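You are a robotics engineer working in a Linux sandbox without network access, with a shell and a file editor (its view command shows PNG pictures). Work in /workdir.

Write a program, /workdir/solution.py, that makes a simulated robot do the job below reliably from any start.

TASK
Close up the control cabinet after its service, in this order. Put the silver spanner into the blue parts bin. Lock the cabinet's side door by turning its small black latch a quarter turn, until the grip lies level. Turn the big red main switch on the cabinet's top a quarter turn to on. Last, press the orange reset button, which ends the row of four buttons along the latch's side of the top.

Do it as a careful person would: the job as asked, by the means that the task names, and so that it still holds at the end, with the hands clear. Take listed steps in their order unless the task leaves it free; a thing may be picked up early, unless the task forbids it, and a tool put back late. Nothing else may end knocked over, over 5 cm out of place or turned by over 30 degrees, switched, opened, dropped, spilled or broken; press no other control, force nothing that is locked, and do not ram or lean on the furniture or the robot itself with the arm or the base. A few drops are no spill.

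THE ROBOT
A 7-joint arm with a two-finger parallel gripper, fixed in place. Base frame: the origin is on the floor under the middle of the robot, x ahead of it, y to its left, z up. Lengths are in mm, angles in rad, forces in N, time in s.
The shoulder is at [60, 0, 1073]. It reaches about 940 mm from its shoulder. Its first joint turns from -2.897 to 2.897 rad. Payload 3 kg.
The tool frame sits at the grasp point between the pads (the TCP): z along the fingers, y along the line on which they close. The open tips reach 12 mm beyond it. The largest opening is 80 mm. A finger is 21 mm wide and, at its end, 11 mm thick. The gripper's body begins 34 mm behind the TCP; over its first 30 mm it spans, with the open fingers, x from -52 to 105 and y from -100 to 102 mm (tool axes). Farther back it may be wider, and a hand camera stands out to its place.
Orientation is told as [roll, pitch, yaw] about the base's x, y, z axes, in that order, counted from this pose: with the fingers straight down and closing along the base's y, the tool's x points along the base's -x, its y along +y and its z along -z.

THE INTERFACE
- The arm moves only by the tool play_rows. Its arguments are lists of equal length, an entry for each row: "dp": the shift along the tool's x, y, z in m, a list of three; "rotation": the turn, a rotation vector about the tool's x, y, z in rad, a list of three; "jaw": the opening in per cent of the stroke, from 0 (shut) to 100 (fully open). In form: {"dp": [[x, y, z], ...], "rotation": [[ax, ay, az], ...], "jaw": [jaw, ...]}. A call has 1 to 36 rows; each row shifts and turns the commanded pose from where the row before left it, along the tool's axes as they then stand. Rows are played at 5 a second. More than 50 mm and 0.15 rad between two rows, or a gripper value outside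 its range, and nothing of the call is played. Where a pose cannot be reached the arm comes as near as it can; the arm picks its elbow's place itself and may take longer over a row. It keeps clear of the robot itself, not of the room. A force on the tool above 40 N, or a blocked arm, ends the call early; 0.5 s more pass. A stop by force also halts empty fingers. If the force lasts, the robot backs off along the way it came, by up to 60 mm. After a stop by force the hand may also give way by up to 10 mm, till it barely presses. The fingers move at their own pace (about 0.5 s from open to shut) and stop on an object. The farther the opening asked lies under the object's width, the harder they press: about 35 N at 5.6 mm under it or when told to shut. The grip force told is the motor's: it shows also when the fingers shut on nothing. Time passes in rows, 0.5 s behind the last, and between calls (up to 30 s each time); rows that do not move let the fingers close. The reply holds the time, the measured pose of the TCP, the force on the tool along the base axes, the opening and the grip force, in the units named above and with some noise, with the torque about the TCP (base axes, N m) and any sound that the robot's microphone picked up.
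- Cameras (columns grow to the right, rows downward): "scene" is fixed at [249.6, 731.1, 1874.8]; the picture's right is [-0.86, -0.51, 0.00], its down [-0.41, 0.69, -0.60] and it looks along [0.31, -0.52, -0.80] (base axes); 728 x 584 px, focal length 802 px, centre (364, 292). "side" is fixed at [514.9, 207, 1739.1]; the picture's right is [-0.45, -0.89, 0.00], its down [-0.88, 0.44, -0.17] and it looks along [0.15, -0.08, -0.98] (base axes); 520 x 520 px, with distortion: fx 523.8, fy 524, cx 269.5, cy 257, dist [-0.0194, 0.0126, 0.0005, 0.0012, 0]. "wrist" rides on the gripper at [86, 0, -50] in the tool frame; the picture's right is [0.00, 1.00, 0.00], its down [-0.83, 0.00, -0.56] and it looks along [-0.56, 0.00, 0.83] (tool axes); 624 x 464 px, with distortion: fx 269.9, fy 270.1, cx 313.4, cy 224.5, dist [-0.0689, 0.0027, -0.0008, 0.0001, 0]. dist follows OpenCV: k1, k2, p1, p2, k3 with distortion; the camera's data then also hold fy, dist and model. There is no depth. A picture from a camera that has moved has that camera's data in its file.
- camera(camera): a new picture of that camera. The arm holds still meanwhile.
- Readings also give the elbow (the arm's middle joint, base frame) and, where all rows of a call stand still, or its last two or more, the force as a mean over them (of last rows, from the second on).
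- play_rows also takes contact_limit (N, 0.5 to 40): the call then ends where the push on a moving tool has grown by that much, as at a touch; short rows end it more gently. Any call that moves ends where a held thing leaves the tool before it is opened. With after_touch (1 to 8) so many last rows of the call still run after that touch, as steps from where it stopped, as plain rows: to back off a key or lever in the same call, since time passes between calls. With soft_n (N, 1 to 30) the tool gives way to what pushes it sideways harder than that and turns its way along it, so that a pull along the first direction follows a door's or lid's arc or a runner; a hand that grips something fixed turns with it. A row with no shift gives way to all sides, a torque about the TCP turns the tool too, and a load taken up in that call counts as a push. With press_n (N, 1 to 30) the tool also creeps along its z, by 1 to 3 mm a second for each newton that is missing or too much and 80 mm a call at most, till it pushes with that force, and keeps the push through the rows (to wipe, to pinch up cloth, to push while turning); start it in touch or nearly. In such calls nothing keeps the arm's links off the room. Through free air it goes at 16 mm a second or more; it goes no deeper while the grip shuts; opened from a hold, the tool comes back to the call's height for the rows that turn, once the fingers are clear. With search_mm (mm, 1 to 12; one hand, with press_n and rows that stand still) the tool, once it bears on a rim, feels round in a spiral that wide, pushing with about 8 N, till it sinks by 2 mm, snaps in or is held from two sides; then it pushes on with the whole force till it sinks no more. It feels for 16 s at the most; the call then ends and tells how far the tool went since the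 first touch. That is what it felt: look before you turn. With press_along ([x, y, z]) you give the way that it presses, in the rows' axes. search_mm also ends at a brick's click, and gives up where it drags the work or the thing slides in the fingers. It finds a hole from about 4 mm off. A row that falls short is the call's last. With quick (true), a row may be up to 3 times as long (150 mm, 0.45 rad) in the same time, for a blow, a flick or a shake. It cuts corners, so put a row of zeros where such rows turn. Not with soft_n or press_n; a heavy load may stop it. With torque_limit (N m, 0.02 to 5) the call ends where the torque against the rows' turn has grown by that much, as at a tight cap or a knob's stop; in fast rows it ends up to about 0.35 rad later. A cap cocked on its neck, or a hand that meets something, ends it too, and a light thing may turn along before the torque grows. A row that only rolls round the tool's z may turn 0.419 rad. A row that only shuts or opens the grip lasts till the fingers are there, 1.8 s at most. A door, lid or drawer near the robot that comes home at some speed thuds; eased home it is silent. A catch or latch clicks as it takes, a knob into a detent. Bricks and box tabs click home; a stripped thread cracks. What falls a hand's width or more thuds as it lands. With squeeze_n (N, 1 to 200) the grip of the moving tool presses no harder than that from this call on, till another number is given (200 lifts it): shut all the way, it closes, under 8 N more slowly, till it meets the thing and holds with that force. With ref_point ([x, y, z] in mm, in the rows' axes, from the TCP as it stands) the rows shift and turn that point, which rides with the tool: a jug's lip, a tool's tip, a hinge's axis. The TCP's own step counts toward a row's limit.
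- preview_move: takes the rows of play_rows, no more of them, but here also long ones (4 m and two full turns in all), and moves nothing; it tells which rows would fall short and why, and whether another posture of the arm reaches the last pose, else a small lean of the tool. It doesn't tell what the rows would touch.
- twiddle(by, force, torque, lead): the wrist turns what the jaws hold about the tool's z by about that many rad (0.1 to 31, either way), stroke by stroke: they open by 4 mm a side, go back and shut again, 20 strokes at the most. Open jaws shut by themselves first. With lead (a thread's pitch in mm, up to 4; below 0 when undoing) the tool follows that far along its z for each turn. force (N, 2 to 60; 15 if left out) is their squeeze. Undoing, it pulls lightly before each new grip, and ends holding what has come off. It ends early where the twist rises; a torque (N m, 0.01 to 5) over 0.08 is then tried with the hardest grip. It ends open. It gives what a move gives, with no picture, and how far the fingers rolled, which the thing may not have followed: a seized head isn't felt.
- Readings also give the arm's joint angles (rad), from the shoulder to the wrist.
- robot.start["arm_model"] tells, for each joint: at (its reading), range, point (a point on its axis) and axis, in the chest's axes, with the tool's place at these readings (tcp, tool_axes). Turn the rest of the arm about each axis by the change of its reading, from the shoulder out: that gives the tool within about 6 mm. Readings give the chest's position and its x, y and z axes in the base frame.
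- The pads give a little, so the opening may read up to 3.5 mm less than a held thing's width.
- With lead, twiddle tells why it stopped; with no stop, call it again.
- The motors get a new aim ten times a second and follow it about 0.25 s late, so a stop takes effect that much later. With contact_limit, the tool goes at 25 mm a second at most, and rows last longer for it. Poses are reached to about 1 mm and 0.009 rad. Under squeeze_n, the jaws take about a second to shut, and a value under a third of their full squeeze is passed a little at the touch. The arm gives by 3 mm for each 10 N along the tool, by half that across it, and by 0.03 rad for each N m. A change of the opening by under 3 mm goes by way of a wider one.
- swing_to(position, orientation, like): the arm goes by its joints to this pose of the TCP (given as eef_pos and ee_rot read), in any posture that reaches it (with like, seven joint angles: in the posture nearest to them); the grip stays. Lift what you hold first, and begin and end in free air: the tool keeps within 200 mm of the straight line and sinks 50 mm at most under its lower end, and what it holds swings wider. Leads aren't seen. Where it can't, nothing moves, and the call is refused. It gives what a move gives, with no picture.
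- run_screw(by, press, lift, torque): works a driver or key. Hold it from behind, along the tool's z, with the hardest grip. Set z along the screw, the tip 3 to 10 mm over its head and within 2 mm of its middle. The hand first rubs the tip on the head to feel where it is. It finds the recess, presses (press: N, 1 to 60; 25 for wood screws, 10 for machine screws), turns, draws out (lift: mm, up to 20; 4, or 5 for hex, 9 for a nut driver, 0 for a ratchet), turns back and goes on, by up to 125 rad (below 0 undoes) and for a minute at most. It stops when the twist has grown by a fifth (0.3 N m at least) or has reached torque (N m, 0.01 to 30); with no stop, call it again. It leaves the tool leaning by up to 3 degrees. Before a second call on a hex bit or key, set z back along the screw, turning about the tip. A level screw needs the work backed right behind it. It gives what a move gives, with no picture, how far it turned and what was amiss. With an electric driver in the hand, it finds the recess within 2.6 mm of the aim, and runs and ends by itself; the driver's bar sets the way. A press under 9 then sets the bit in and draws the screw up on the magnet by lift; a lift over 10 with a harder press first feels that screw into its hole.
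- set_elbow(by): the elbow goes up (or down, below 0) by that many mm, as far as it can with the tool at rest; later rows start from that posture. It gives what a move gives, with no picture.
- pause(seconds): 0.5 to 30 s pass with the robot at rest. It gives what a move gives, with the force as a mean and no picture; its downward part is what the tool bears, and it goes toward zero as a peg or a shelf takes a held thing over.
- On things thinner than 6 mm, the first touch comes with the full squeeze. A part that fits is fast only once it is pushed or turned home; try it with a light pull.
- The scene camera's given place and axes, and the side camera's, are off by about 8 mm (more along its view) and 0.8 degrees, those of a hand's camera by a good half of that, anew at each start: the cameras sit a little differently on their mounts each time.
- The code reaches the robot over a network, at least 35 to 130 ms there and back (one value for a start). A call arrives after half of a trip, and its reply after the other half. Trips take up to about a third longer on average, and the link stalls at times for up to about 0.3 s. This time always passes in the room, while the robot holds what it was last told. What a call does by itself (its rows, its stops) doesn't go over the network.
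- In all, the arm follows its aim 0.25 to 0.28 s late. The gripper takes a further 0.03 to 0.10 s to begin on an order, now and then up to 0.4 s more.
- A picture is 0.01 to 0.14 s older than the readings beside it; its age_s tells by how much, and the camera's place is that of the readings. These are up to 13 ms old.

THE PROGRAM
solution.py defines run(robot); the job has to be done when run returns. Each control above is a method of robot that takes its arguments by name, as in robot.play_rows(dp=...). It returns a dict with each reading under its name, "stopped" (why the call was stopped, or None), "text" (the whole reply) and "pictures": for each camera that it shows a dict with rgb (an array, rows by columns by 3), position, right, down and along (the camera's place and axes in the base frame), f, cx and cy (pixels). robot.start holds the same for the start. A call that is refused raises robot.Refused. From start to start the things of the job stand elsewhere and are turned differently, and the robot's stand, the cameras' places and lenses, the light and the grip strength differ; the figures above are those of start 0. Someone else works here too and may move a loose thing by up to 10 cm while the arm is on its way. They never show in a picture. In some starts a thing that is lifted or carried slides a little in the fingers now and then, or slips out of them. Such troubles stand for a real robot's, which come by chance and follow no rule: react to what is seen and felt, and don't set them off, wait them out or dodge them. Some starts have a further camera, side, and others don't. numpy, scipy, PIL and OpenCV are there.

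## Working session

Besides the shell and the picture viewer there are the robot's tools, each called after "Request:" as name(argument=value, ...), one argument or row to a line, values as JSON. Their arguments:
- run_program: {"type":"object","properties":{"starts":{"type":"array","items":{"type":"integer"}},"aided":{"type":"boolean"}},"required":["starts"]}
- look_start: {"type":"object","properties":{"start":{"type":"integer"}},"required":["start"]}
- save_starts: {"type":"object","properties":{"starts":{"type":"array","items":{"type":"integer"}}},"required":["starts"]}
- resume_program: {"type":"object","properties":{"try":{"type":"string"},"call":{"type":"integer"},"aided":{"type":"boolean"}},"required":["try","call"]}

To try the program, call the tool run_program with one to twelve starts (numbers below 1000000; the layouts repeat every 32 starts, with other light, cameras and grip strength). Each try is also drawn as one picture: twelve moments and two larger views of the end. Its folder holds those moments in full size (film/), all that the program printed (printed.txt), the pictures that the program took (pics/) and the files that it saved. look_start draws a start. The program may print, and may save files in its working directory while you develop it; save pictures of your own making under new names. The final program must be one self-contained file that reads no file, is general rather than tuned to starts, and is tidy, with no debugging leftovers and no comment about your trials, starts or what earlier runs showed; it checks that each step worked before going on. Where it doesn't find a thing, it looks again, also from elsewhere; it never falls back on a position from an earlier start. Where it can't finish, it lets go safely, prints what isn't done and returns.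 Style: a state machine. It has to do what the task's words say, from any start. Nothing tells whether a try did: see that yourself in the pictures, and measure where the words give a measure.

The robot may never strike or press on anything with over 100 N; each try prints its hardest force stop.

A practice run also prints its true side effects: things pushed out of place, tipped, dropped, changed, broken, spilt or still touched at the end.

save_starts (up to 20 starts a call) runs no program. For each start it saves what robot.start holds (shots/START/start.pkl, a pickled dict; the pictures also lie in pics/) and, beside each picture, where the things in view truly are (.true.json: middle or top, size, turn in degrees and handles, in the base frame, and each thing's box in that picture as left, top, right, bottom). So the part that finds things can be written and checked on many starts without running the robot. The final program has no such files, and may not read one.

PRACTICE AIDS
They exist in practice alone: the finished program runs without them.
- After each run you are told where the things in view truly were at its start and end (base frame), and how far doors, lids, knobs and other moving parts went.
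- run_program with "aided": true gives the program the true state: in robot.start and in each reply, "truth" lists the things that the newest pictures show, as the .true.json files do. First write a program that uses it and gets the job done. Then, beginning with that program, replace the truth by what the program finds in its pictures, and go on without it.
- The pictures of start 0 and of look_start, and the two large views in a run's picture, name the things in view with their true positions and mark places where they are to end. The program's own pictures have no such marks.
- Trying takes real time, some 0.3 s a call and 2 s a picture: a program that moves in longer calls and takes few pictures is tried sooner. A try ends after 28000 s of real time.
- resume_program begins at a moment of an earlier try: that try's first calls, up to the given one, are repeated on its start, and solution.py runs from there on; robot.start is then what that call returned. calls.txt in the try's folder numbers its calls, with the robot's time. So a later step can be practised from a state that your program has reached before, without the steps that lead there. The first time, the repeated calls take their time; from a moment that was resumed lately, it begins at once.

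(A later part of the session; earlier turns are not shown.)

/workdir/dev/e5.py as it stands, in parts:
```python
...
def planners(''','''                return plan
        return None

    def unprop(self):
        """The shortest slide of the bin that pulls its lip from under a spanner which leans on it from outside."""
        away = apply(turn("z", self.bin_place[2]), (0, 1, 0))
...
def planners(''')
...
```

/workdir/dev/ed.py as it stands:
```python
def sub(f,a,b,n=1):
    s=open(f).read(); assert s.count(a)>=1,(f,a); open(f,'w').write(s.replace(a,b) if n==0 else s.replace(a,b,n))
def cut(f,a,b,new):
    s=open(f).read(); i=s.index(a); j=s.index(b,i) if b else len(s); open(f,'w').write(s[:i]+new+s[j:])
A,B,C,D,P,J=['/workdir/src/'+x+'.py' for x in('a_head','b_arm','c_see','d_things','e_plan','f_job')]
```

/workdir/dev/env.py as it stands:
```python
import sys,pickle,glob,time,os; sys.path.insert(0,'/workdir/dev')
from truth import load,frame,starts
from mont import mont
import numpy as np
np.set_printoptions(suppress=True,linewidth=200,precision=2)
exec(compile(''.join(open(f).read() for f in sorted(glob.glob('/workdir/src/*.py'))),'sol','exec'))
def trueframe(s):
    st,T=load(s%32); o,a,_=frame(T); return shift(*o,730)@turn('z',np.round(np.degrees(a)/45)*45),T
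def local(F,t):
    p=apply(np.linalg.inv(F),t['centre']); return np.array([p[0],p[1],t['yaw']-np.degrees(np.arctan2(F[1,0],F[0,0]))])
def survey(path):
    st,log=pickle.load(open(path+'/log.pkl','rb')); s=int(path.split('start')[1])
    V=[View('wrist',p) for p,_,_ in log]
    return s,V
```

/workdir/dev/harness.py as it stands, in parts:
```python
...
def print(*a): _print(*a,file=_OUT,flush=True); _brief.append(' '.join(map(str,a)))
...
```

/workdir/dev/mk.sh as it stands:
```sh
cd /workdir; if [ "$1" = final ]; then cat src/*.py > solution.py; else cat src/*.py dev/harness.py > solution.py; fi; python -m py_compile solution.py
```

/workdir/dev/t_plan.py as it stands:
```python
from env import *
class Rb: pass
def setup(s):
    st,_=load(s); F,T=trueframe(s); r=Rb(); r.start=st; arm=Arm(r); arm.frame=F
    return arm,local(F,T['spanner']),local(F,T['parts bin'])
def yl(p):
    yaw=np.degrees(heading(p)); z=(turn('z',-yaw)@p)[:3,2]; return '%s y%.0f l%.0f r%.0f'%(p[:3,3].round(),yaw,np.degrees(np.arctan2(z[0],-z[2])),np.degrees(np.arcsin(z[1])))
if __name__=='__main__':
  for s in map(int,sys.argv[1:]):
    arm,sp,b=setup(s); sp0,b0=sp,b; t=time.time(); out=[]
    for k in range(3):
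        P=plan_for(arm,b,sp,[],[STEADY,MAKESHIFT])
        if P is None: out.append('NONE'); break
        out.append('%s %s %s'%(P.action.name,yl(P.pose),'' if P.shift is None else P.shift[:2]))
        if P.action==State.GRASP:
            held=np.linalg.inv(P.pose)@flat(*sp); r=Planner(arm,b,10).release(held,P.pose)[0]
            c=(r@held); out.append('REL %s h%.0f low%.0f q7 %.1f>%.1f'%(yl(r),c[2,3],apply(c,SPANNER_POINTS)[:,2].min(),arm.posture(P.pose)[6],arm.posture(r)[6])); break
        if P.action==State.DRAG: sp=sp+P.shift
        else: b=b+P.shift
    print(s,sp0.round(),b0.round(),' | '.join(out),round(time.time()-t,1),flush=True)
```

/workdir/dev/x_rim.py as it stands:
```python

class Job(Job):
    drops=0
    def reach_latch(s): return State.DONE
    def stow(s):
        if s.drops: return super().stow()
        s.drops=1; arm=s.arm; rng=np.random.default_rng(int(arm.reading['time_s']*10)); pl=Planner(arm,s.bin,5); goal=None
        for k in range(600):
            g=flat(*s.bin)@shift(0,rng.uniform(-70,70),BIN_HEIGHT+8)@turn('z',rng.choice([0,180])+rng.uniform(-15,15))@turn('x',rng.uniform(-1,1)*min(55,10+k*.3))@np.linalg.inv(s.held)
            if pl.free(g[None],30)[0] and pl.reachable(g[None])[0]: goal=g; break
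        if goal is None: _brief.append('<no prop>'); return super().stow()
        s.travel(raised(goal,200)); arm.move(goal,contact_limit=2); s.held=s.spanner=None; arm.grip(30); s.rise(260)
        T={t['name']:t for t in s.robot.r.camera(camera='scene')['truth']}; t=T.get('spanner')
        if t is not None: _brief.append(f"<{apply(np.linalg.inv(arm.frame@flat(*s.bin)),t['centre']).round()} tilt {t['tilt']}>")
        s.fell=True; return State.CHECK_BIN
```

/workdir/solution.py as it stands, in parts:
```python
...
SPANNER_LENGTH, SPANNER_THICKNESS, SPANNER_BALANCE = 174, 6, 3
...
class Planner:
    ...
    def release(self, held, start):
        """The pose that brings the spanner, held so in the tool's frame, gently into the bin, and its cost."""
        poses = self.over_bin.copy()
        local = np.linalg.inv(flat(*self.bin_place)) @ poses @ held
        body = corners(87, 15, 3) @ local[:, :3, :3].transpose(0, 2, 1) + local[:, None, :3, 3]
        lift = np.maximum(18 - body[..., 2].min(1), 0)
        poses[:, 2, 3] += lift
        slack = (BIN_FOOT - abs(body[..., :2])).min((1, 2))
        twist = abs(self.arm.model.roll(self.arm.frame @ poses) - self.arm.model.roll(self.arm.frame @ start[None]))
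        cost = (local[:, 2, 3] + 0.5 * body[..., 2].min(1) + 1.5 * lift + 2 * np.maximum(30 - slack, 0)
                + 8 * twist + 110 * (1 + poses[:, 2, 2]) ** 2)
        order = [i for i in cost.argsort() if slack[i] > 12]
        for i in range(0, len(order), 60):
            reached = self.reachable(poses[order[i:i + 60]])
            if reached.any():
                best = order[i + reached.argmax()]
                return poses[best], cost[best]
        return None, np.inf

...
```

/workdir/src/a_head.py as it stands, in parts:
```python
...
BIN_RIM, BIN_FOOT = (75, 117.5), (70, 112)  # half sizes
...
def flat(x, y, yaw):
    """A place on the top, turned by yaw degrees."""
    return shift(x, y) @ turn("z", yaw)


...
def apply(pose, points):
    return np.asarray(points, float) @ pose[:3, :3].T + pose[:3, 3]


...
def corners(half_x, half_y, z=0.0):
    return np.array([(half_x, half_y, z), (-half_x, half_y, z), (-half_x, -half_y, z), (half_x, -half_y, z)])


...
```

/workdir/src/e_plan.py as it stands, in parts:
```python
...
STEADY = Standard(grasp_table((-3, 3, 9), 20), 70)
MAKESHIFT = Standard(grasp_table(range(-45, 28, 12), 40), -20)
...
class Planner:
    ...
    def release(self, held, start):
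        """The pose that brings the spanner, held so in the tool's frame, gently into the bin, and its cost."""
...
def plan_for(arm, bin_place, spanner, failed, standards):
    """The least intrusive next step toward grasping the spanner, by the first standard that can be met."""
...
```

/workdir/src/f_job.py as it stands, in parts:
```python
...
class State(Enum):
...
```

Request:
run_program(
  starts=[9,20,21,23],
  aided=true,
)

```text
start 9: the program ran to its end; ended at 278 s after 145 calls; force stops 0; side effects: none; picture: runs/047_start9/film.png
truly, at the start (base frame, mm): spanner middle [620.0, 426.0, 734.0], turned 0.0 degrees; parts bin middle [647.0, 532.0, 792.0], turned -89.0 degrees; cabinet latch middle [466.0, 238.0, 602.0], turned to 0.0 degrees (shut 0.0, open 90.0); main switch middle [616.0, 265.0, 753.0], turned to 0.0 degrees (shut 0.0, open 90.0); reset button middle [522.0, 228.0, 743.0], slid to -0.0 (shut 0.0, open 4.0); belt stop button middle [522.0, 272.0, 738.0], slid to -0.0 (shut 0.0, open 4.0); belt back button middle [522.0, 322.0, 738.0], slid to -0.0 (shut 0.0, open 4.0); belt start button middle [522.0, 372.0, 738.0], slid to -0.0 (shut 0.0, open 4.0)
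truly, at the end (base frame, mm): spanner middle [654.0, 596.0, 738.0], turned 4.0 degrees; parts bin middle [630.0, 591.0, 792.0], turned -90.0 degrees; cabinet latch middle [466.0, 238.0, 602.0], turned to 0.0 degrees (shut 0.0, open 90.0); main switch middle [616.0, 265.0, 753.0], turned to 0.0 degrees (shut 0.0, open 90.0); reset button middle [522.0, 228.0, 743.0], slid to -0.0 (shut 0.0, open 4.0); belt start button middle [522.0, 372.0, 738.0], slid to -0.0 (shut 0.0, open 4.0); lift up button middle [712.0, 372.0, 738.0], slid to -0.0 (shut 0.0, open 4.0); belt back button middle [522.0, 322.0, 738.0], slid to -0.0 (shut 0.0, open 4.0); lift down button middle [712.0, 322.0, 738.0], slid to -0.0 (shut 0.0, open 4.0); belt stop button middle [522.0, 272.0, 738.0], slid to -0.0 (shut 0.0, open 4.0); vacuum off button middle [712.0, 272.0, 738.0], slid to -0.0 (shut 0.0, open 4.0); top column stage middle [621.0, 924.0, 903.0], slid to -0.0 (shut -125.0, open 125.0); vacuum on button middle [712.0, 228.0, 743.0], slid to -0.0 (shut 0.0, open 4.0)
truly, parts that move: cabinet latch turns from 0 (shut) to 90 (open) degrees: 0 at the start, 0 to 0 on the way, 0 at the end; main switch turns from 0 (shut) to 90 (open) degrees: 0 at the start, 0 to 0 on the way, 0 at the end; reset button slides from 0 (shut) to 4 (open) mm: -0 at the start, -0 to -0 on the way, -0 at the end; belt stop button slides from 0 (shut) to 4 (open) mm: -0 at the start, -0 to -0 on the way, -0 at the end; belt back button slides from 0 (shut) to 4 (open) mm: -0 at the start, -0 to -0 on the way, -0 at the end; belt start button slides from 0 (shut) to 4 (open) mm: -0 at the start, -0 to -0 on the way, -0 at the end; vacuum off button slides from 0 (shut) to 4 (open) mm: -0 at the start, -0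 to -0 on the way, -0 at the end; vacuum on button slides from 0 (shut) to 4 (open) mm: -0 at the start, -0 to -0 on the way, -0 at the end
.. SLIDE_BIN [bin59] SURVEY CHOOSE SLIDE_BIN [bin42] SURVEY CHOOSE GRASP STOW [ner8] <[  1.  -8. 129.] tilt 1> CHECK_BIN CHOOSE PLUCK STOW [ner112] CHECK_BIN RETURN_BIN [ner47] [bin47] CHECK_BIN RETURN_BIN REACH_LATCH The cabinet is closed up.

start 20: the program ran to its end; ended at 282 s after 149 calls; force stops 0; side effects: none; picture: runs/047_start20/film.png
truly, at the start (base frame, mm): spanner middle [723.0, -82.0, 734.0], turned -45.0 degrees; parts bin middle [885.0, 36.0, 792.0], turned 135.0 degrees; cabinet latch middle [498.0, -90.0, 602.0], turned to 0.0 degrees (shut 0.0, open 90.0); main switch middle [623.0, -177.0, 753.0], turned to 0.0 degrees (shut 0.0, open 90.0); reset button middle [530.0, -137.0, 743.0], slid to -0.0 (shut 0.0, open 4.0); belt start button middle [632.0, -35.0, 738.0], slid to -0.0 (shut 0.0, open 4.0); belt back button middle [597.0, -70.0, 738.0], slid to -0.0 (shut 0.0, open 4.0)
truly, at the end (base frame, mm): spanner middle [904.0, 96.0, 774.0], turned -136.0 degrees; parts bin middle [889.0, 34.0, 792.0], turned 138.0 degrees; cabinet latch middle [498.0, -90.0, 602.0], turned to 0.0 degrees (shut 0.0, open 90.0); main switch middle [623.0, -177.0, 753.0], turned to 0.0 degrees (shut 0.0, open 90.0); reset button middle [530.0, -137.0, 743.0], slid to -0.0 (shut 0.0, open 4.0); belt start button middle [632.0, -35.0, 738.0], slid to -0.0 (shut 0.0, open 4.0); lift up button middle [767.0, -169.0, 738.0], slid to -0.0 (shut 0.0, open 4.0); belt back button middle [597.0, -70.0, 738.0], slid to -0.0 (shut 0.0, open 4.0); lift down button middle [731.0, -205.0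, 738.0], slid to -0.0 (shut 0.0, open 4.0); top column stage middle [1092.0, 286.0, 903.0], slid to -0.0 (shut -125.0, open 125.0); belt stop button middle [561.0, -106.0, 738.0], slid to -0.0 (shut 0.0, open 4.0); vacuum off button middle [696.0, -240.0, 738.0], slid to -0.0 (shut 0.0, open 4.0); vacuum on button middle [665.0, -271.0, 743.0], slid to -0.0 (shut 0.0, open 4.0)
truly, parts that move: cabinet latch turns from 0 (shut) to 90 (open) degrees: 0 at the start, 0 to 0 on the way, 0 at the end; main switch turns from 0 (shut) to 90 (open) degrees: 0 at the start, 0 to 0 on the way, 0 at the end; reset button slides from 0 (shut) to 4 (open) mm: -0 at the start, -0 to -0 on the way, -0 at the end; belt start button slides from 0 (shut) to 4 (open) mm: -0 at the start, -0 to -0 on the way, -0 at the end; belt back button slides from 0 (shut) to 4 (open) mm: -0 at the start, -0 to -0 on the way, -0 at the end; belt stop button slides from 0 (shut) to 4 (open) mm: -0 at the start, -0 to -0 on the way, -0 at the end; vacuum on button slides from 0 (shut) to 4 (open) mm: -0 at the start, -0 to -0 on the way, -0 at the end; vacuum off button slides from 0 (shut) to 4 (open) mm: -0 at the start, -0 to -0 on the way, -0 at the end
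.. DRAG [ner47] SURVEY CHOOSE SLIDE_BIN [bin45] SURVEY CHOOSE GRASP STOW [ner8] <[ -2.  66. 129.] tilt 1> CHECK_BIN CHOOSE PLUCK STOW [ner91] CHECK_BIN RETURN_BIN [ner46] [bin46] CHECK_BIN RETURN_BIN REACH_LATCH The cabinet is closed up.

start 21: the program ran to its end; ended at 144 s after 69 calls; force stops 0; side effects: none; picture: runs/047_start21/film.png
truly, at the start (base frame, mm): spanner middle [657.0, 387.0, 734.0], turned 33.0 degrees; parts bin middle [615.0, 652.0, 792.0], turned 12.0 degrees; cabinet latch middle [516.0, 188.0, 602.0], turned to 0.0 degrees (shut 0.0, open 90.0); main switch middle [666.0, 215.0, 753.0], turned to 0.0 degrees (shut 0.0, open 90.0); reset button middle [572.0, 178.0, 743.0], slid to -0.0 (shut 0.0, open 4.0)
truly, at the end (base frame, mm): spanner middle [585.0, 710.0, 802.0], turned 103.0 degrees; parts bin middle [615.0, 652.0, 792.0], turned 12.0 degrees; cabinet latch middle [516.0, 188.0, 602.0], turned to 0.0 degrees (shut 0.0, open 90.0); main switch middle [666.0, 215.0, 753.0], turned to 0.0 degrees (shut 0.0, open 90.0); reset button middle [572.0, 178.0, 743.0], slid to -0.0 (shut 0.0, open 4.0); top column stage middle [671.0, 874.0, 903.0], slid to -0.0 (shut -125.0, open 125.0); belt start button middle [572.0, 322.0, 738.0], slid to -0.0 (shut 0.0, open 4.0); belt back button middle [572.0, 272.0, 738.0], slid to -0.0 (shut 0.0, open 4.0); lift up button middle [762.0, 322.0, 738.0], slid to -0.0 (shut 0.0, open 4.0); middle column stage middle [670.0, 877.0, 672.0], slid to -0.0 (shut -125.0, open 125.0)
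truly, parts that move: cabinet latch turns from 0 (shut) to 90 (open) degrees: 0 at the start, 0 to 0 on the way, 0 at the end; main switch turns from 0 (shut) to 90 (open) degrees: 0 at the start, 0 to 0 on the way, 0 at the end; reset button slides from 0 (shut) to 4 (open) mm: -0 at the start, -0 to -0 on the way, -0 at the end; vacuum off button slides from 0 (shut) to 4 (open) mm: -0 at the start, -0 to -0 on the way, -0 at the end; vacuum on button slides from 0 (shut) to 4 (open) mm: -0 at the start, -0 to -0 on the way, -0 at the end; lift down button slides from 0 (shut) to 4 (open) mm: -0 at the start, -0 to -0 on the way, -0 at the end; belt stop button slides from 0 (shut) to 4 (open) mm: -0 at the start, -0 to -0 on the way, -0 at the end; belt back button slides from 0 (shut) to 4 (open) mm: -0 at the start, -0 to -0 on the way, -0 at the end
.. GRASP STOW THUD <[ -28. -168.   44.] tilt 28> CHECK_BIN SURVEY CHOOSE PLUCK STOW [ner63] CHECK_BIN RETURN_BIN REACH_LATCH The cabinet is closed up.

start 23: the program ran to its end; ended at 213 s after 105 calls; force stops 0; side effects: none; picture: runs/047_start23/film.png
truly, at the start (base frame, mm): spanner middle [724.0, 112.0, 734.0], turned 91.0 degrees; parts bin middle [899.0, 261.0, 792.0], turned 137.0 degrees; cabinet latch middle [498.0, 51.0, 602.0], turned to 0.0 degrees (shut 0.0, open 90.0); main switch middle [623.0, -36.0, 753.0], turned to 0.0 degrees (shut 0.0, open 90.0); reset button middle [530.0, 4.0, 743.0], slid to -0.0 (shut 0.0, open 4.0)
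truly, at the end (base frame, mm): spanner middle [917.0, 327.0, 776.0], turned 45.0 degrees; parts bin middle [900.0, 261.0, 792.0], turned 137.0 degrees; cabinet latch middle [498.0, 51.0, 602.0], turned to 0.0 degrees (shut 0.0, open 90.0); main switch middle [623.0, -36.0, 753.0], turned to 0.0 degrees (shut 0.0, open 90.0); reset button middle [530.0, 4.0, 743.0], slid to -0.0 (shut 0.0, open 4.0); top column stage middle [1092.0, 427.0, 903.0], slid to -0.0 (shut -125.0, open 125.0); belt start button middle [632.0, 106.0, 738.0], slid to -0.0 (shut 0.0, open 4.0); lift up button middle [767.0, -28.0, 738.0], slid to -0.0 (shut 0.0, open 4.0); belt back button middle [597.0, 71.0, 738.0], slid to -0.0 (shut 0.0, open 4.0); lift down button middle [731.0, -63.0, 738.0], slid to -0.0 (shut 0.0, open 4.0); belt stop button middle [561.0, 36.0, 738.0], slid to -0.0 (shut 0.0, open 4.0); vacuum off button middle [696.0, -99.0, 738.0], slid to -0.0 (shut 0.0, open 4.0)
truly, parts that move: cabinet latch turns from 0 (shut) to 90 (open) degrees: 0 at the start, 0 to 0 on the way, 0 at the end; main switch turns from 0 (shut) to 90 (open) degrees: 0 at the start, 0 to 0 on the way, 0 at the end; reset button slides from 0 (shut) to 4 (open) mm: -0 at the start, -0 to -0 on the way, -0 at the end; vacuum off button slides from 0 (shut) to 4 (open) mm: -0 at the start, -0 to -0 on the way, -0 at the end; vacuum on button slides from 0 (shut) to 4 (open) mm: -0 at the start, -0 to -0 on the way, -0 at the end; belt stop button slides from 0 (shut) to 4 (open) mm: -0 at the start, -0 to -0 on the way, -0 at the end; lift down button slides from 0 (shut) to 4 (open) mm: -0 at the start, -0 to -0 on the way, -0 at the end; belt back button slides from 0 (shut) to 4 (open) mm: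 -0 at the start, -0 to -0 on the way, -0 at the end
.. GRASP [ner78] SURVEY CHOOSE GRASP STOW [ner6] <[  0.  34. 129.] tilt 1> CHECK_BIN CHOOSE SURVEY CHOOSE PLUCK STOW [ner89] CHECK_BIN RETURN_BIN REACH_LATCH The cabinet is closed up.
```

```bash
cd /workdir; export OMP_NUM_THREADS=1; for s in 20 21 23; do grep -B3 "^CHECK_BIN" runs/047_start$s/trace.txt | grep -e inhand -e "pic " | tail -2 | sed 's/array//g; s/F \[.*open/open/; s/q \[[^]]*\]//' | cut -c1-170; done; echo; for f in runs/0[1-3]*/trace.txt; do grep -q "closed up" $f && grep "pic [0-9]* ('spanner" $f | tail -1 | sed 's/.*spanner., array(\[//; s/\]).*//' | awk -F, -v f=$f '{z=$3+0; if (z>12) print f, $0; else n++}'; done; cat > dev/t23.py <<'EOF'
from t_plan import *
for s in map(int,sys.argv[1:]):
    arm,sp,b=setup(s)
    for k in range(6):
        P=plan_for(arm,b,sp,[],[STEADY,MAKESHIFT] if k<4 else [MAKESHIFT])
        if P.action==State.GRASP: break
        if P.action==State.DRAG: sp=sp+P.shift
        else: b=b+P.shift
    held=np.linalg.inv(P.pose)@flat(*sp); r=next(g for g in (p.release(held,P.pose)[0] for p in planners(arm,b,[])) if g is not None)
    l=np.linalg.inv(flat(*b))@r@held; ends=apply(l,[(-87,0,3),(87,0,3)]); lo,hi=ends[ends[:,2].argsort()]; d=(hi-lo)[:2]; far=lo[:2]+174*d/np.linalg.norm(d)
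    print(s,k,'centre',l[:3,3].round(),'tilt %.0f'%np.degrees(np.arcsin(abs(l[2,0]))),'low %.0f'%lo[2],'room',(BIN_FOOT-abs(far)).round(),'slack %.0f'%(BIN_FOOT-abs(apply(l,corners(87,15,3))[:,:2])).min(),flush=True)
EOF
cd dev; (python t23.py $(seq 0 15) > /tmp/a.txt & python t23.py $(seq 16 31) > /tmp/b.txt; wait); cat /tmp/a.txt /tmp/b.txt > /tmp/before.txt; cat /tmp/before.txt
```

```text
      play_ 4 {'contact_limit': 4} [ 62.9 377.  128.7] open 12.9 G 20.6  t 243.6  inhand [ 0. -1. -2.] vs [ 1. -0. -2.] tilt 65 vs 65
      play_ 2 {'contact_limit': 4} [ 66.4 377.3 130. ] open 12.9 G 20.3  t 244.6  inhand [-0. -1. -3.] vs [ 1. -0. -2.] tilt 65 vs 65
      play_ 11 {'contact_limit': 2} [-45.  395.  145.4] open 0.0  t 66.2  inhand [-59. 124.  87.] vs [ 1.  0. 10.] tilt 28 vs 3
      play_ 5 {'contact_limit': 4} [-75.  473.9 129.7] open 12.9 G 18.2  t 137.6  inhand [ 1.  1. -2.] vs [ 1. -0. -2.] tilt 65 vs 66
      play_ 5 {'contact_limit': 4} [-45.9 445.4 150.8] open 14.2 G 16.7  t 206.5  inhand [24.  1.  5.] vs [26. -0.  5.] tilt 65 vs 66

runs/025_start13/trace.txt  -2., 322.,  48., 138.,  36.
runs/025_start8/trace.txt -37., 375.,  42., -18.,  24.
runs/029_start16/trace.txt -25., 263.,  42.,  78.,  27.
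runs/029_start17/trace.txt  53., 223.,  39., -62., 155.
runs/029_start25/trace.txt  25., 282., 127.,  12.,   3.
runs/030_start16/trace.txt  -9., 381.,  46., -82.,  26.
runs/038_start16/trace.txt -22., 444.,  17., 117.,  90.
0 1 centre [ 14. -10. 119.] tilt 40 low 66 room [58. 20.] slack 25
1 1 centre [ 12.  -1. 127.] tilt 19 low 102 room [47. 21.] slack 30
2 0 centre [  2.  10. 116.] tilt 40 low 62 room [42. 20.] slack 32
3 0 centre [-12.  -3. 128.] tilt 33 low 83 room [63. 10.] slack 33
4 1 centre [  0. -45. 128.] tilt 70 low 47 room [70. 16.] slack 34
5 1 centre [ 14. -13. 121.] tilt 60 low 47 room [53.  1.] slack 30
6 1 centre [-12. -45. 128.] tilt 70 low 47 room [48. 20.] slack 31
7 1 centre [ 0. -1. 98.] tilt 20 low 71 room [48. 22.] slack 29
8 1 centre [ 23.   1. 142.] tilt 24 low 108 room [44. 17.] slack 29
9 1 centre [ -1.   3. 105.] tilt 30 low 64 room [46. 14.] slack 33
10 0 centre [  0.   2. 108.] tilt 20 low 81 room [70. 19.] slack 29
11 0 centre [ -1.   5. 112.] tilt 40 low 58 room [43.  4.] slack 38
12 1 centre [-0. -1. 98.] tilt 20 low 71 room [70. 19.] slack 30
13 1 centre [ -2.   7. 120.] tilt 50 low 55 room [40. -7.] slack 41
14 1 centre [ -0. -37.  93.] tilt 60 low 19 room [70. 21.] slack 29
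15 0 centre [  0. -10. 116.] tilt 40 low 62 room [70. 17.] slack 33
16 0 centre [-12.   1. 136.] tilt 23 low 105 room [68. 18.] slack 29
17 1 centre [-16. -10. 119.] tilt 40 low 66 room [54. 17.] slack 33
18 0 centre [ -7. -10. 141.] tilt 32 low 97 room [46. 25.] slack 24
19 2 centre [  3. -11. 125.] tilt 50 low 60 room [ 39. -11.] slack 40
20 2 centre [ 16.   8. 117.] tilt 40 low 64 room [54. 15.] slack 35
21 0 centre [  5.   2. 117.] tilt 23 low 85 room [55. 18.] slack 28
22 1 centre [  3.  -9. 108.] tilt 40 low 54 room [42. 19.] slack 33
23 0 centre [ 12.  -1. 127.] tilt 19 low 102 room [47. 21.] slack 30
24 1 centre [ 23.   1. 146.] tilt 24 low 113 room [44. 17.] slack 29
25 1 centre [ -1.   5. 112.] tilt 40 low 58 room [43.  4.] slack 38
26 1 centre [ 13.   9. 129.] tilt 28 low 90 room [39.  9.] slack 28
27 1 centre [ 13.  47. 122.] tilt 70 low 42 room [49. 22.] slack 29
28 1 centre [ 13.  -9. 129.] tilt 28 low 90 room [39.  8.] slack 29
29 1 centre [-14. -50. 121.] tilt 60 low 47 room [53. 38.] slack 14
30 1 centre [ -2.   8. 108.] tilt 30 low 67 room [44.  9.] slack 28
31 1 centre [  5.   5. 131.] tilt 32 low 87 room [48. 20.] slack 28
```

```bash
cd /workdir; export OMP_NUM_THREADS=1; cat > dev/p8.py <<'EOF'
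import sys; sys.path.insert(0,'dev')
from ed import *
sub(P,'''        twist = abs(self.arm''','''        # Let go aslant, the spanner tips over its lower end, and needs room to come to lie flat.
        upward = local[:, :2, 0] * np.copysign(SPANNER_LENGTH, local[:, 2, :1])
        landing = local[:, :2, 3] + upward / (np.linalg.norm(local[:, :2, 0], axis=1)[:, None] + 1e-6) - upward / 2
        overshoot = np.maximum((abs(landing) - BIN_FOOT).max(1) + 8, 0)
        twist = abs(self.arm''')
sub(P,'''                + 8 * twist''','''                + 3 * overshoot + 8 * twist''')
EOF
python dev/p8.py; cd dev; (python t23.py $(seq 0 15) > /tmp/a.txt & python t23.py $(seq 16 31) > /tmp/b.txt; wait); cat /tmp/a.txt /tmp/b.txt > /tmp/after.txt; diff /tmp/before.txt /tmp/after.txt; cd ..; sh dev/mk.sh; cat dev/x_rim.py >> solution.py
```

```text
6c6
< 5 1 centre [ 14. -13. 121.] tilt 60 low 47 room [53.  1.] slack 30
---
> 5 1 centre [  0. -47. 122.] tilt 70 low 41 room [70. 18.] slack 32
12c12
< 11 0 centre [ -1.   5. 112.] tilt 40 low 58 room [43.  4.] slack 38
---
> 11 0 centre [ -1. -15. 112.] tilt 40 low 58 room [43. 24.] slack 27
14c14
< 13 1 centre [ -2.   7. 120.] tilt 50 low 55 room [40. -7.] slack 41
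---
> 13 1 centre [ -2. -13. 126.] tilt 50 low 61 room [40. 13.] slack 39
20c20
< 19 2 centre [  3. -11. 125.] tilt 50 low 60 room [ 39. -11.] slack 40
---
> 19 2 centre [ 16.  -1. 122.] tilt 20 low 95 room [54. 19.] slack 30
26c26
< 25 1 centre [ -1.   5. 112.] tilt 40 low 58 room [43.  4.] slack 38
---
> 25 1 centre [ -2. -14. 104.] tilt 40 low 51 room [43. 23.] slack 28
29c29
< 28 1 centre [ 13.  -9. 129.] tilt 28 low 90 room [39.  8.] slack 29
---
> 28 1 centre [ 13.  11. 125.] tilt 28 low 86 room [39. 28.] slack 25
```

Request:
run_program(
  starts=[20,21,23],
  aided=true,
)

```text
start 20: the program ran to its end; ended at 274 s after 148 calls; force stops 0; side effects: none; picture: runs/048_start20/film.png
truly, at the start (base frame, mm): spanner middle [723.0, -82.0, 734.0], turned -45.0 degrees; parts bin middle [885.0, 36.0, 792.0], turned 135.0 degrees; cabinet latch middle [498.0, -90.0, 602.0], turned to 0.0 degrees (shut 0.0, open 90.0); main switch middle [623.0, -177.0, 753.0], turned to 0.0 degrees (shut 0.0, open 90.0); reset button middle [530.0, -137.0, 743.0], slid to -0.0 (shut 0.0, open 4.0); belt start button middle [632.0, -35.0, 738.0], slid to -0.0 (shut 0.0, open 4.0); belt back button middle [597.0, -70.0, 738.0], slid to -0.0 (shut 0.0, open 4.0)
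truly, at the end (base frame, mm): spanner middle [893.0, 42.0, 738.0], turned -115.0 degrees; parts bin middle [884.0, 34.0, 792.0], turned 136.0 degrees; cabinet latch middle [498.0, -90.0, 602.0], turned to 0.0 degrees (shut 0.0, open 90.0); main switch middle [623.0, -177.0, 753.0], turned to 0.0 degrees (shut 0.0, open 90.0); reset button middle [530.0, -137.0, 743.0], slid to -0.0 (shut 0.0, open 4.0); belt start button middle [632.0, -35.0, 738.0], slid to -0.0 (shut 0.0, open 4.0); lift up button middle [767.0, -169.0, 738.0], slid to -0.0 (shut 0.0, open 4.0); belt back button middle [597.0, -70.0, 738.0], slid to -0.0 (shut 0.0, open 4.0); lift down button middle [731.0, -205.0, 738.0], slid to -0.0 (shut 0.0, open 4.0); top column stage middle [1092.0, 286.0, 903.0], slid to -0.0 (shut -125.0, open 125.0); belt stop button middle [561.0, -106.0, 738.0], slid to -0.0 (shut 0.0, open 4.0); vacuum off button middle [696.0, -240.0, 738.0], slid to -0.0 (shut 0.0, open 4.0); vacuum on button middle [665.0, -271.0, 743.0], slid to -0.0 (shut 0.0, open 4.0)
truly, parts that move: cabinet latch turns from 0 (shut) to 90 (open) degrees: 0 at the start, 0 to 0 on the way, 0 at the end; main switch turns from 0 (shut) to 90 (open) degrees: 0 at the start, 0 to 0 on the way, 0 at the end; reset button slides from 0 (shut) to 4 (open) mm: -0 at the start, -0 to -0 on the way, -0 at the end; belt start button slides from 0 (shut) to 4 (open) mm: -0 at the start, -0 to -0 on the way, -0 at the end; belt back button slides from 0 (shut) to 4 (open) mm: -0 at the start, -0 to -0 on the way, -0 at the end; belt stop button slides from 0 (shut) to 4 (open) mm: -0 at the start, -0 to -0 on the way, -0 at the end; vacuum on button slides from 0 (shut) to 4 (open) mm: -0 at the start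, -0 to -0 on the way, -0 at the end; vacuum off button slides from 0 (shut) to 4 (open) mm: -0 at the start, -0 to -0 on the way, -0 at the end
.. DRAG [ner46] SURVEY CHOOSE SLIDE_BIN [bin45] SURVEY CHOOSE GRASP STOW [ner7] <[ -1.  65. 129.] tilt 1> CHECK_BIN CHOOSE PLUCK STOW [ner121] CHECK_BIN RETURN_BIN [ner43] [bin45] CHECK_BIN RETURN_BIN REACH_LATCH The cabinet is closed up.

start 21: the program ran to its end; ended at 232 s after 114 calls; force stops 0; side effects: none; picture: runs/048_start21/film.png
truly, at the start (base frame, mm): spanner middle [657.0, 387.0, 734.0], turned 33.0 degrees; parts bin middle [615.0, 652.0, 792.0], turned 12.0 degrees; cabinet latch middle [516.0, 188.0, 602.0], turned to 0.0 degrees (shut 0.0, open 90.0); main switch middle [666.0, 215.0, 753.0], turned to 0.0 degrees (shut 0.0, open 90.0); reset button middle [572.0, 178.0, 743.0], slid to -0.0 (shut 0.0, open 4.0)
truly, at the end (base frame, mm): spanner middle [632.0, 660.0, 738.0], turned 102.0 degrees; parts bin middle [615.0, 652.0, 792.0], turned 12.0 degrees; cabinet latch middle [516.0, 188.0, 602.0], turned to -0.0 degrees (shut 0.0, open 90.0); main switch middle [666.0, 215.0, 753.0], turned to 0.0 degrees (shut 0.0, open 90.0); reset button middle [572.0, 178.0, 743.0], slid to -0.0 (shut 0.0, open 4.0); belt start button middle [572.0, 322.0, 738.0], slid to -0.0 (shut 0.0, open 4.0); lift up button middle [762.0, 322.0, 738.0], slid to -0.0 (shut 0.0, open 4.0); belt back button middle [572.0, 272.0, 738.0], slid to -0.0 (shut 0.0, open 4.0); lift down button middle [762.0, 272.0, 738.0], slid to -0.0 (shut 0.0, open 4.0); belt stop button middle [572.0, 222.0, 738.0], slid to -0.0 (shut 0.0, open 4.0); vacuum off button middle [762.0, 222.0, 738.0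], slid to -0.0 (shut 0.0, open 4.0); vacuum on button middle [762.0, 178.0, 743.0], slid to -0.0 (shut 0.0, open 4.0)
truly, parts that move: cabinet latch turns from 0 (shut) to 90 (open) degrees: 0 at the start, 0 to 0 on the way, -0 at the end; main switch turns from 0 (shut) to 90 (open) degrees: 0 at the start, 0 to 0 on the way, 0 at the end; reset button slides from 0 (shut) to 4 (open) mm: -0 at the start, -0 to -0 on the way, -0 at the end; vacuum off button slides from 0 (shut) to 4 (open) mm: -0 at the start, -0 to -0 on the way, -0 at the end; vacuum on button slides from 0 (shut) to 4 (open) mm: -0 at the start, -0 to -0 on the way, -0 at the end; lift down button slides from 0 (shut) to 4 (open) mm: -0 at the start, -0 to -0 on the way, -0 at the end; belt stop button slides from 0 (shut) to 4 (open) mm: -0 at the start, -0 to -0 on the way, -0 at the end; belt back button slides from 0 (shut) to 4 (open) mm: -0 at the start, -0 to -0 on the way, -0 at the end
.. GRASP STOW <[ -14. -266.    4.] tilt 1> CHECK_BIN SURVEY CHOOSE GRASP STOW CHECK_BIN SURVEY CHOOSE GRASP STOW CHECK_BIN RETURN_BIN REACH_LATCH The cabinet is closed up.

start 23: the program ran to its end; ended at 130 s after 63 calls; force stops 0; side effects: none; picture: runs/048_start23/film.png
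truly, at the start (base frame, mm): spanner middle [724.0, 112.0, 734.0], turned 91.0 degrees; parts bin middle [899.0, 261.0, 792.0], turned 137.0 degrees; cabinet latch middle [498.0, 51.0, 602.0], turned to 0.0 degrees (shut 0.0, open 90.0); main switch middle [623.0, -36.0, 753.0], turned to 0.0 degrees (shut 0.0, open 90.0); reset button middle [530.0, 4.0, 743.0], slid to -0.0 (shut 0.0, open 4.0)
truly, at the end (base frame, mm): spanner middle [884.0, 270.0, 738.0], turned -148.0 degrees; parts bin middle [899.0, 261.0, 792.0], turned 137.0 degrees; cabinet latch middle [498.0, 51.0, 602.0], turned to 0.0 degrees (shut 0.0, open 90.0); main switch middle [623.0, -36.0, 753.0], turned to 0.0 degrees (shut 0.0, open 90.0); reset button middle [530.0, 4.0, 743.0], slid to -0.0 (shut 0.0, open 4.0); top column stage middle [1092.0, 427.0, 903.0], slid to -0.0 (shut -125.0, open 125.0); belt start button middle [632.0, 106.0, 738.0], slid to -0.0 (shut 0.0, open 4.0); lift up button middle [767.0, -28.0, 738.0], slid to -0.0 (shut 0.0, open 4.0); belt back button middle [597.0, 71.0, 738.0], slid to -0.0 (shut 0.0, open 4.0); lift down button middle [731.0, -63.0, 738.0], slid to -0.0 (shut 0.0, open 4.0); belt stop button middle [561.0, 36.0, 738.0], slid to -0.0 (shut 0.0, open 4.0); vacuum off button middle [696.0, -99.0, 738.0], slid to -0.0 (shut 0.0, open 4.0)
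truly, parts that move: cabinet latch turns from 0 (shut) to 90 (open) degrees: 0 at the start, 0 to 0 on the way, 0 at the end; main switch turns from 0 (shut) to 90 (open) degrees: 0 at the start, 0 to 0 on the way, 0 at the end; reset button slides from 0 (shut) to 4 (open) mm: -0 at the start, -0 to -0 on the way, -0 at the end; vacuum off button slides from 0 (shut) to 4 (open) mm: -0 at the start, -0 to -0 on the way, -0 at the end; vacuum on button slides from 0 (shut) to 4 (open) mm: -0 at the start, -0 to -0 on the way, -0 at the end; belt stop button slides from 0 (shut) to 4 (open) mm: -0 at the start, -0 to -0 on the way, -0 at the end; lift down button slides from 0 (shut) to 4 (open) mm: -0 at the start, -0 to -0 on the way, -0 at the end; belt back button slides from 0 (shut) to 4 (open) mm: -0 at the start, -0 to -0 on the way, -0 at the end
.. GRASP STOW <[ -1.  47. 128.] tilt 1> CHECK_BIN CHOOSE PLUCK STOW [ner121] CHECK_BIN RETURN_BIN REACH_LATCH The cabinet is closed up.
```

```bash
cd /workdir && sh dev/mk.sh final && wc -l solution.py && awk 'length>120' solution.py | head && python -c "import ast;ast.parse(open('solution.py').read());print('ok')" && (python -m pyflakes solution.py 2>&1 | head); cp solution.py dev/final_v3.py; ls dev | head -80
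```

```text
1571 solution.py
ok
python3.13: No module named pyflakes
b1.py
b2.py
ba0.py
ba1.py
ba2.py
c1.py
data.py
e1.py
e2.py
e3.py
e4.py
e5.py
e6.py
ed.py
env.py
f.sh
final_v1.py
final_v2.py
final_v3.py
g.sh
g1.py
g2.py
g3.py
h.sh
harness.py
k1.py
k2.py
k3.py
k4.py
k5.py
k6.py
kin0.py
l1.py
l2.py
lib0.py
m_scene.jpg
m_side.jpg
m_wrist.jpg
mk.sh
mont.py
nd.sh
p1.py
p2.py
p3.py
p4.py
p5.py
p6.py
p7.py
p8.py
pics.py
r11.pkl
s1.py
s2.py
s3.py
src_v1
src_v2
src_v3
src_v4
src_v5
src_v6
src_v7
t.py
t10.py
t11.py
t12.py
t13.py
t14.py
t15.py
t16.py
t17.py
t18.py
t19.py
t2.py
t20.py
t21.py
t22.py
t23.py
t3.py
t3b.py
t4.py
```

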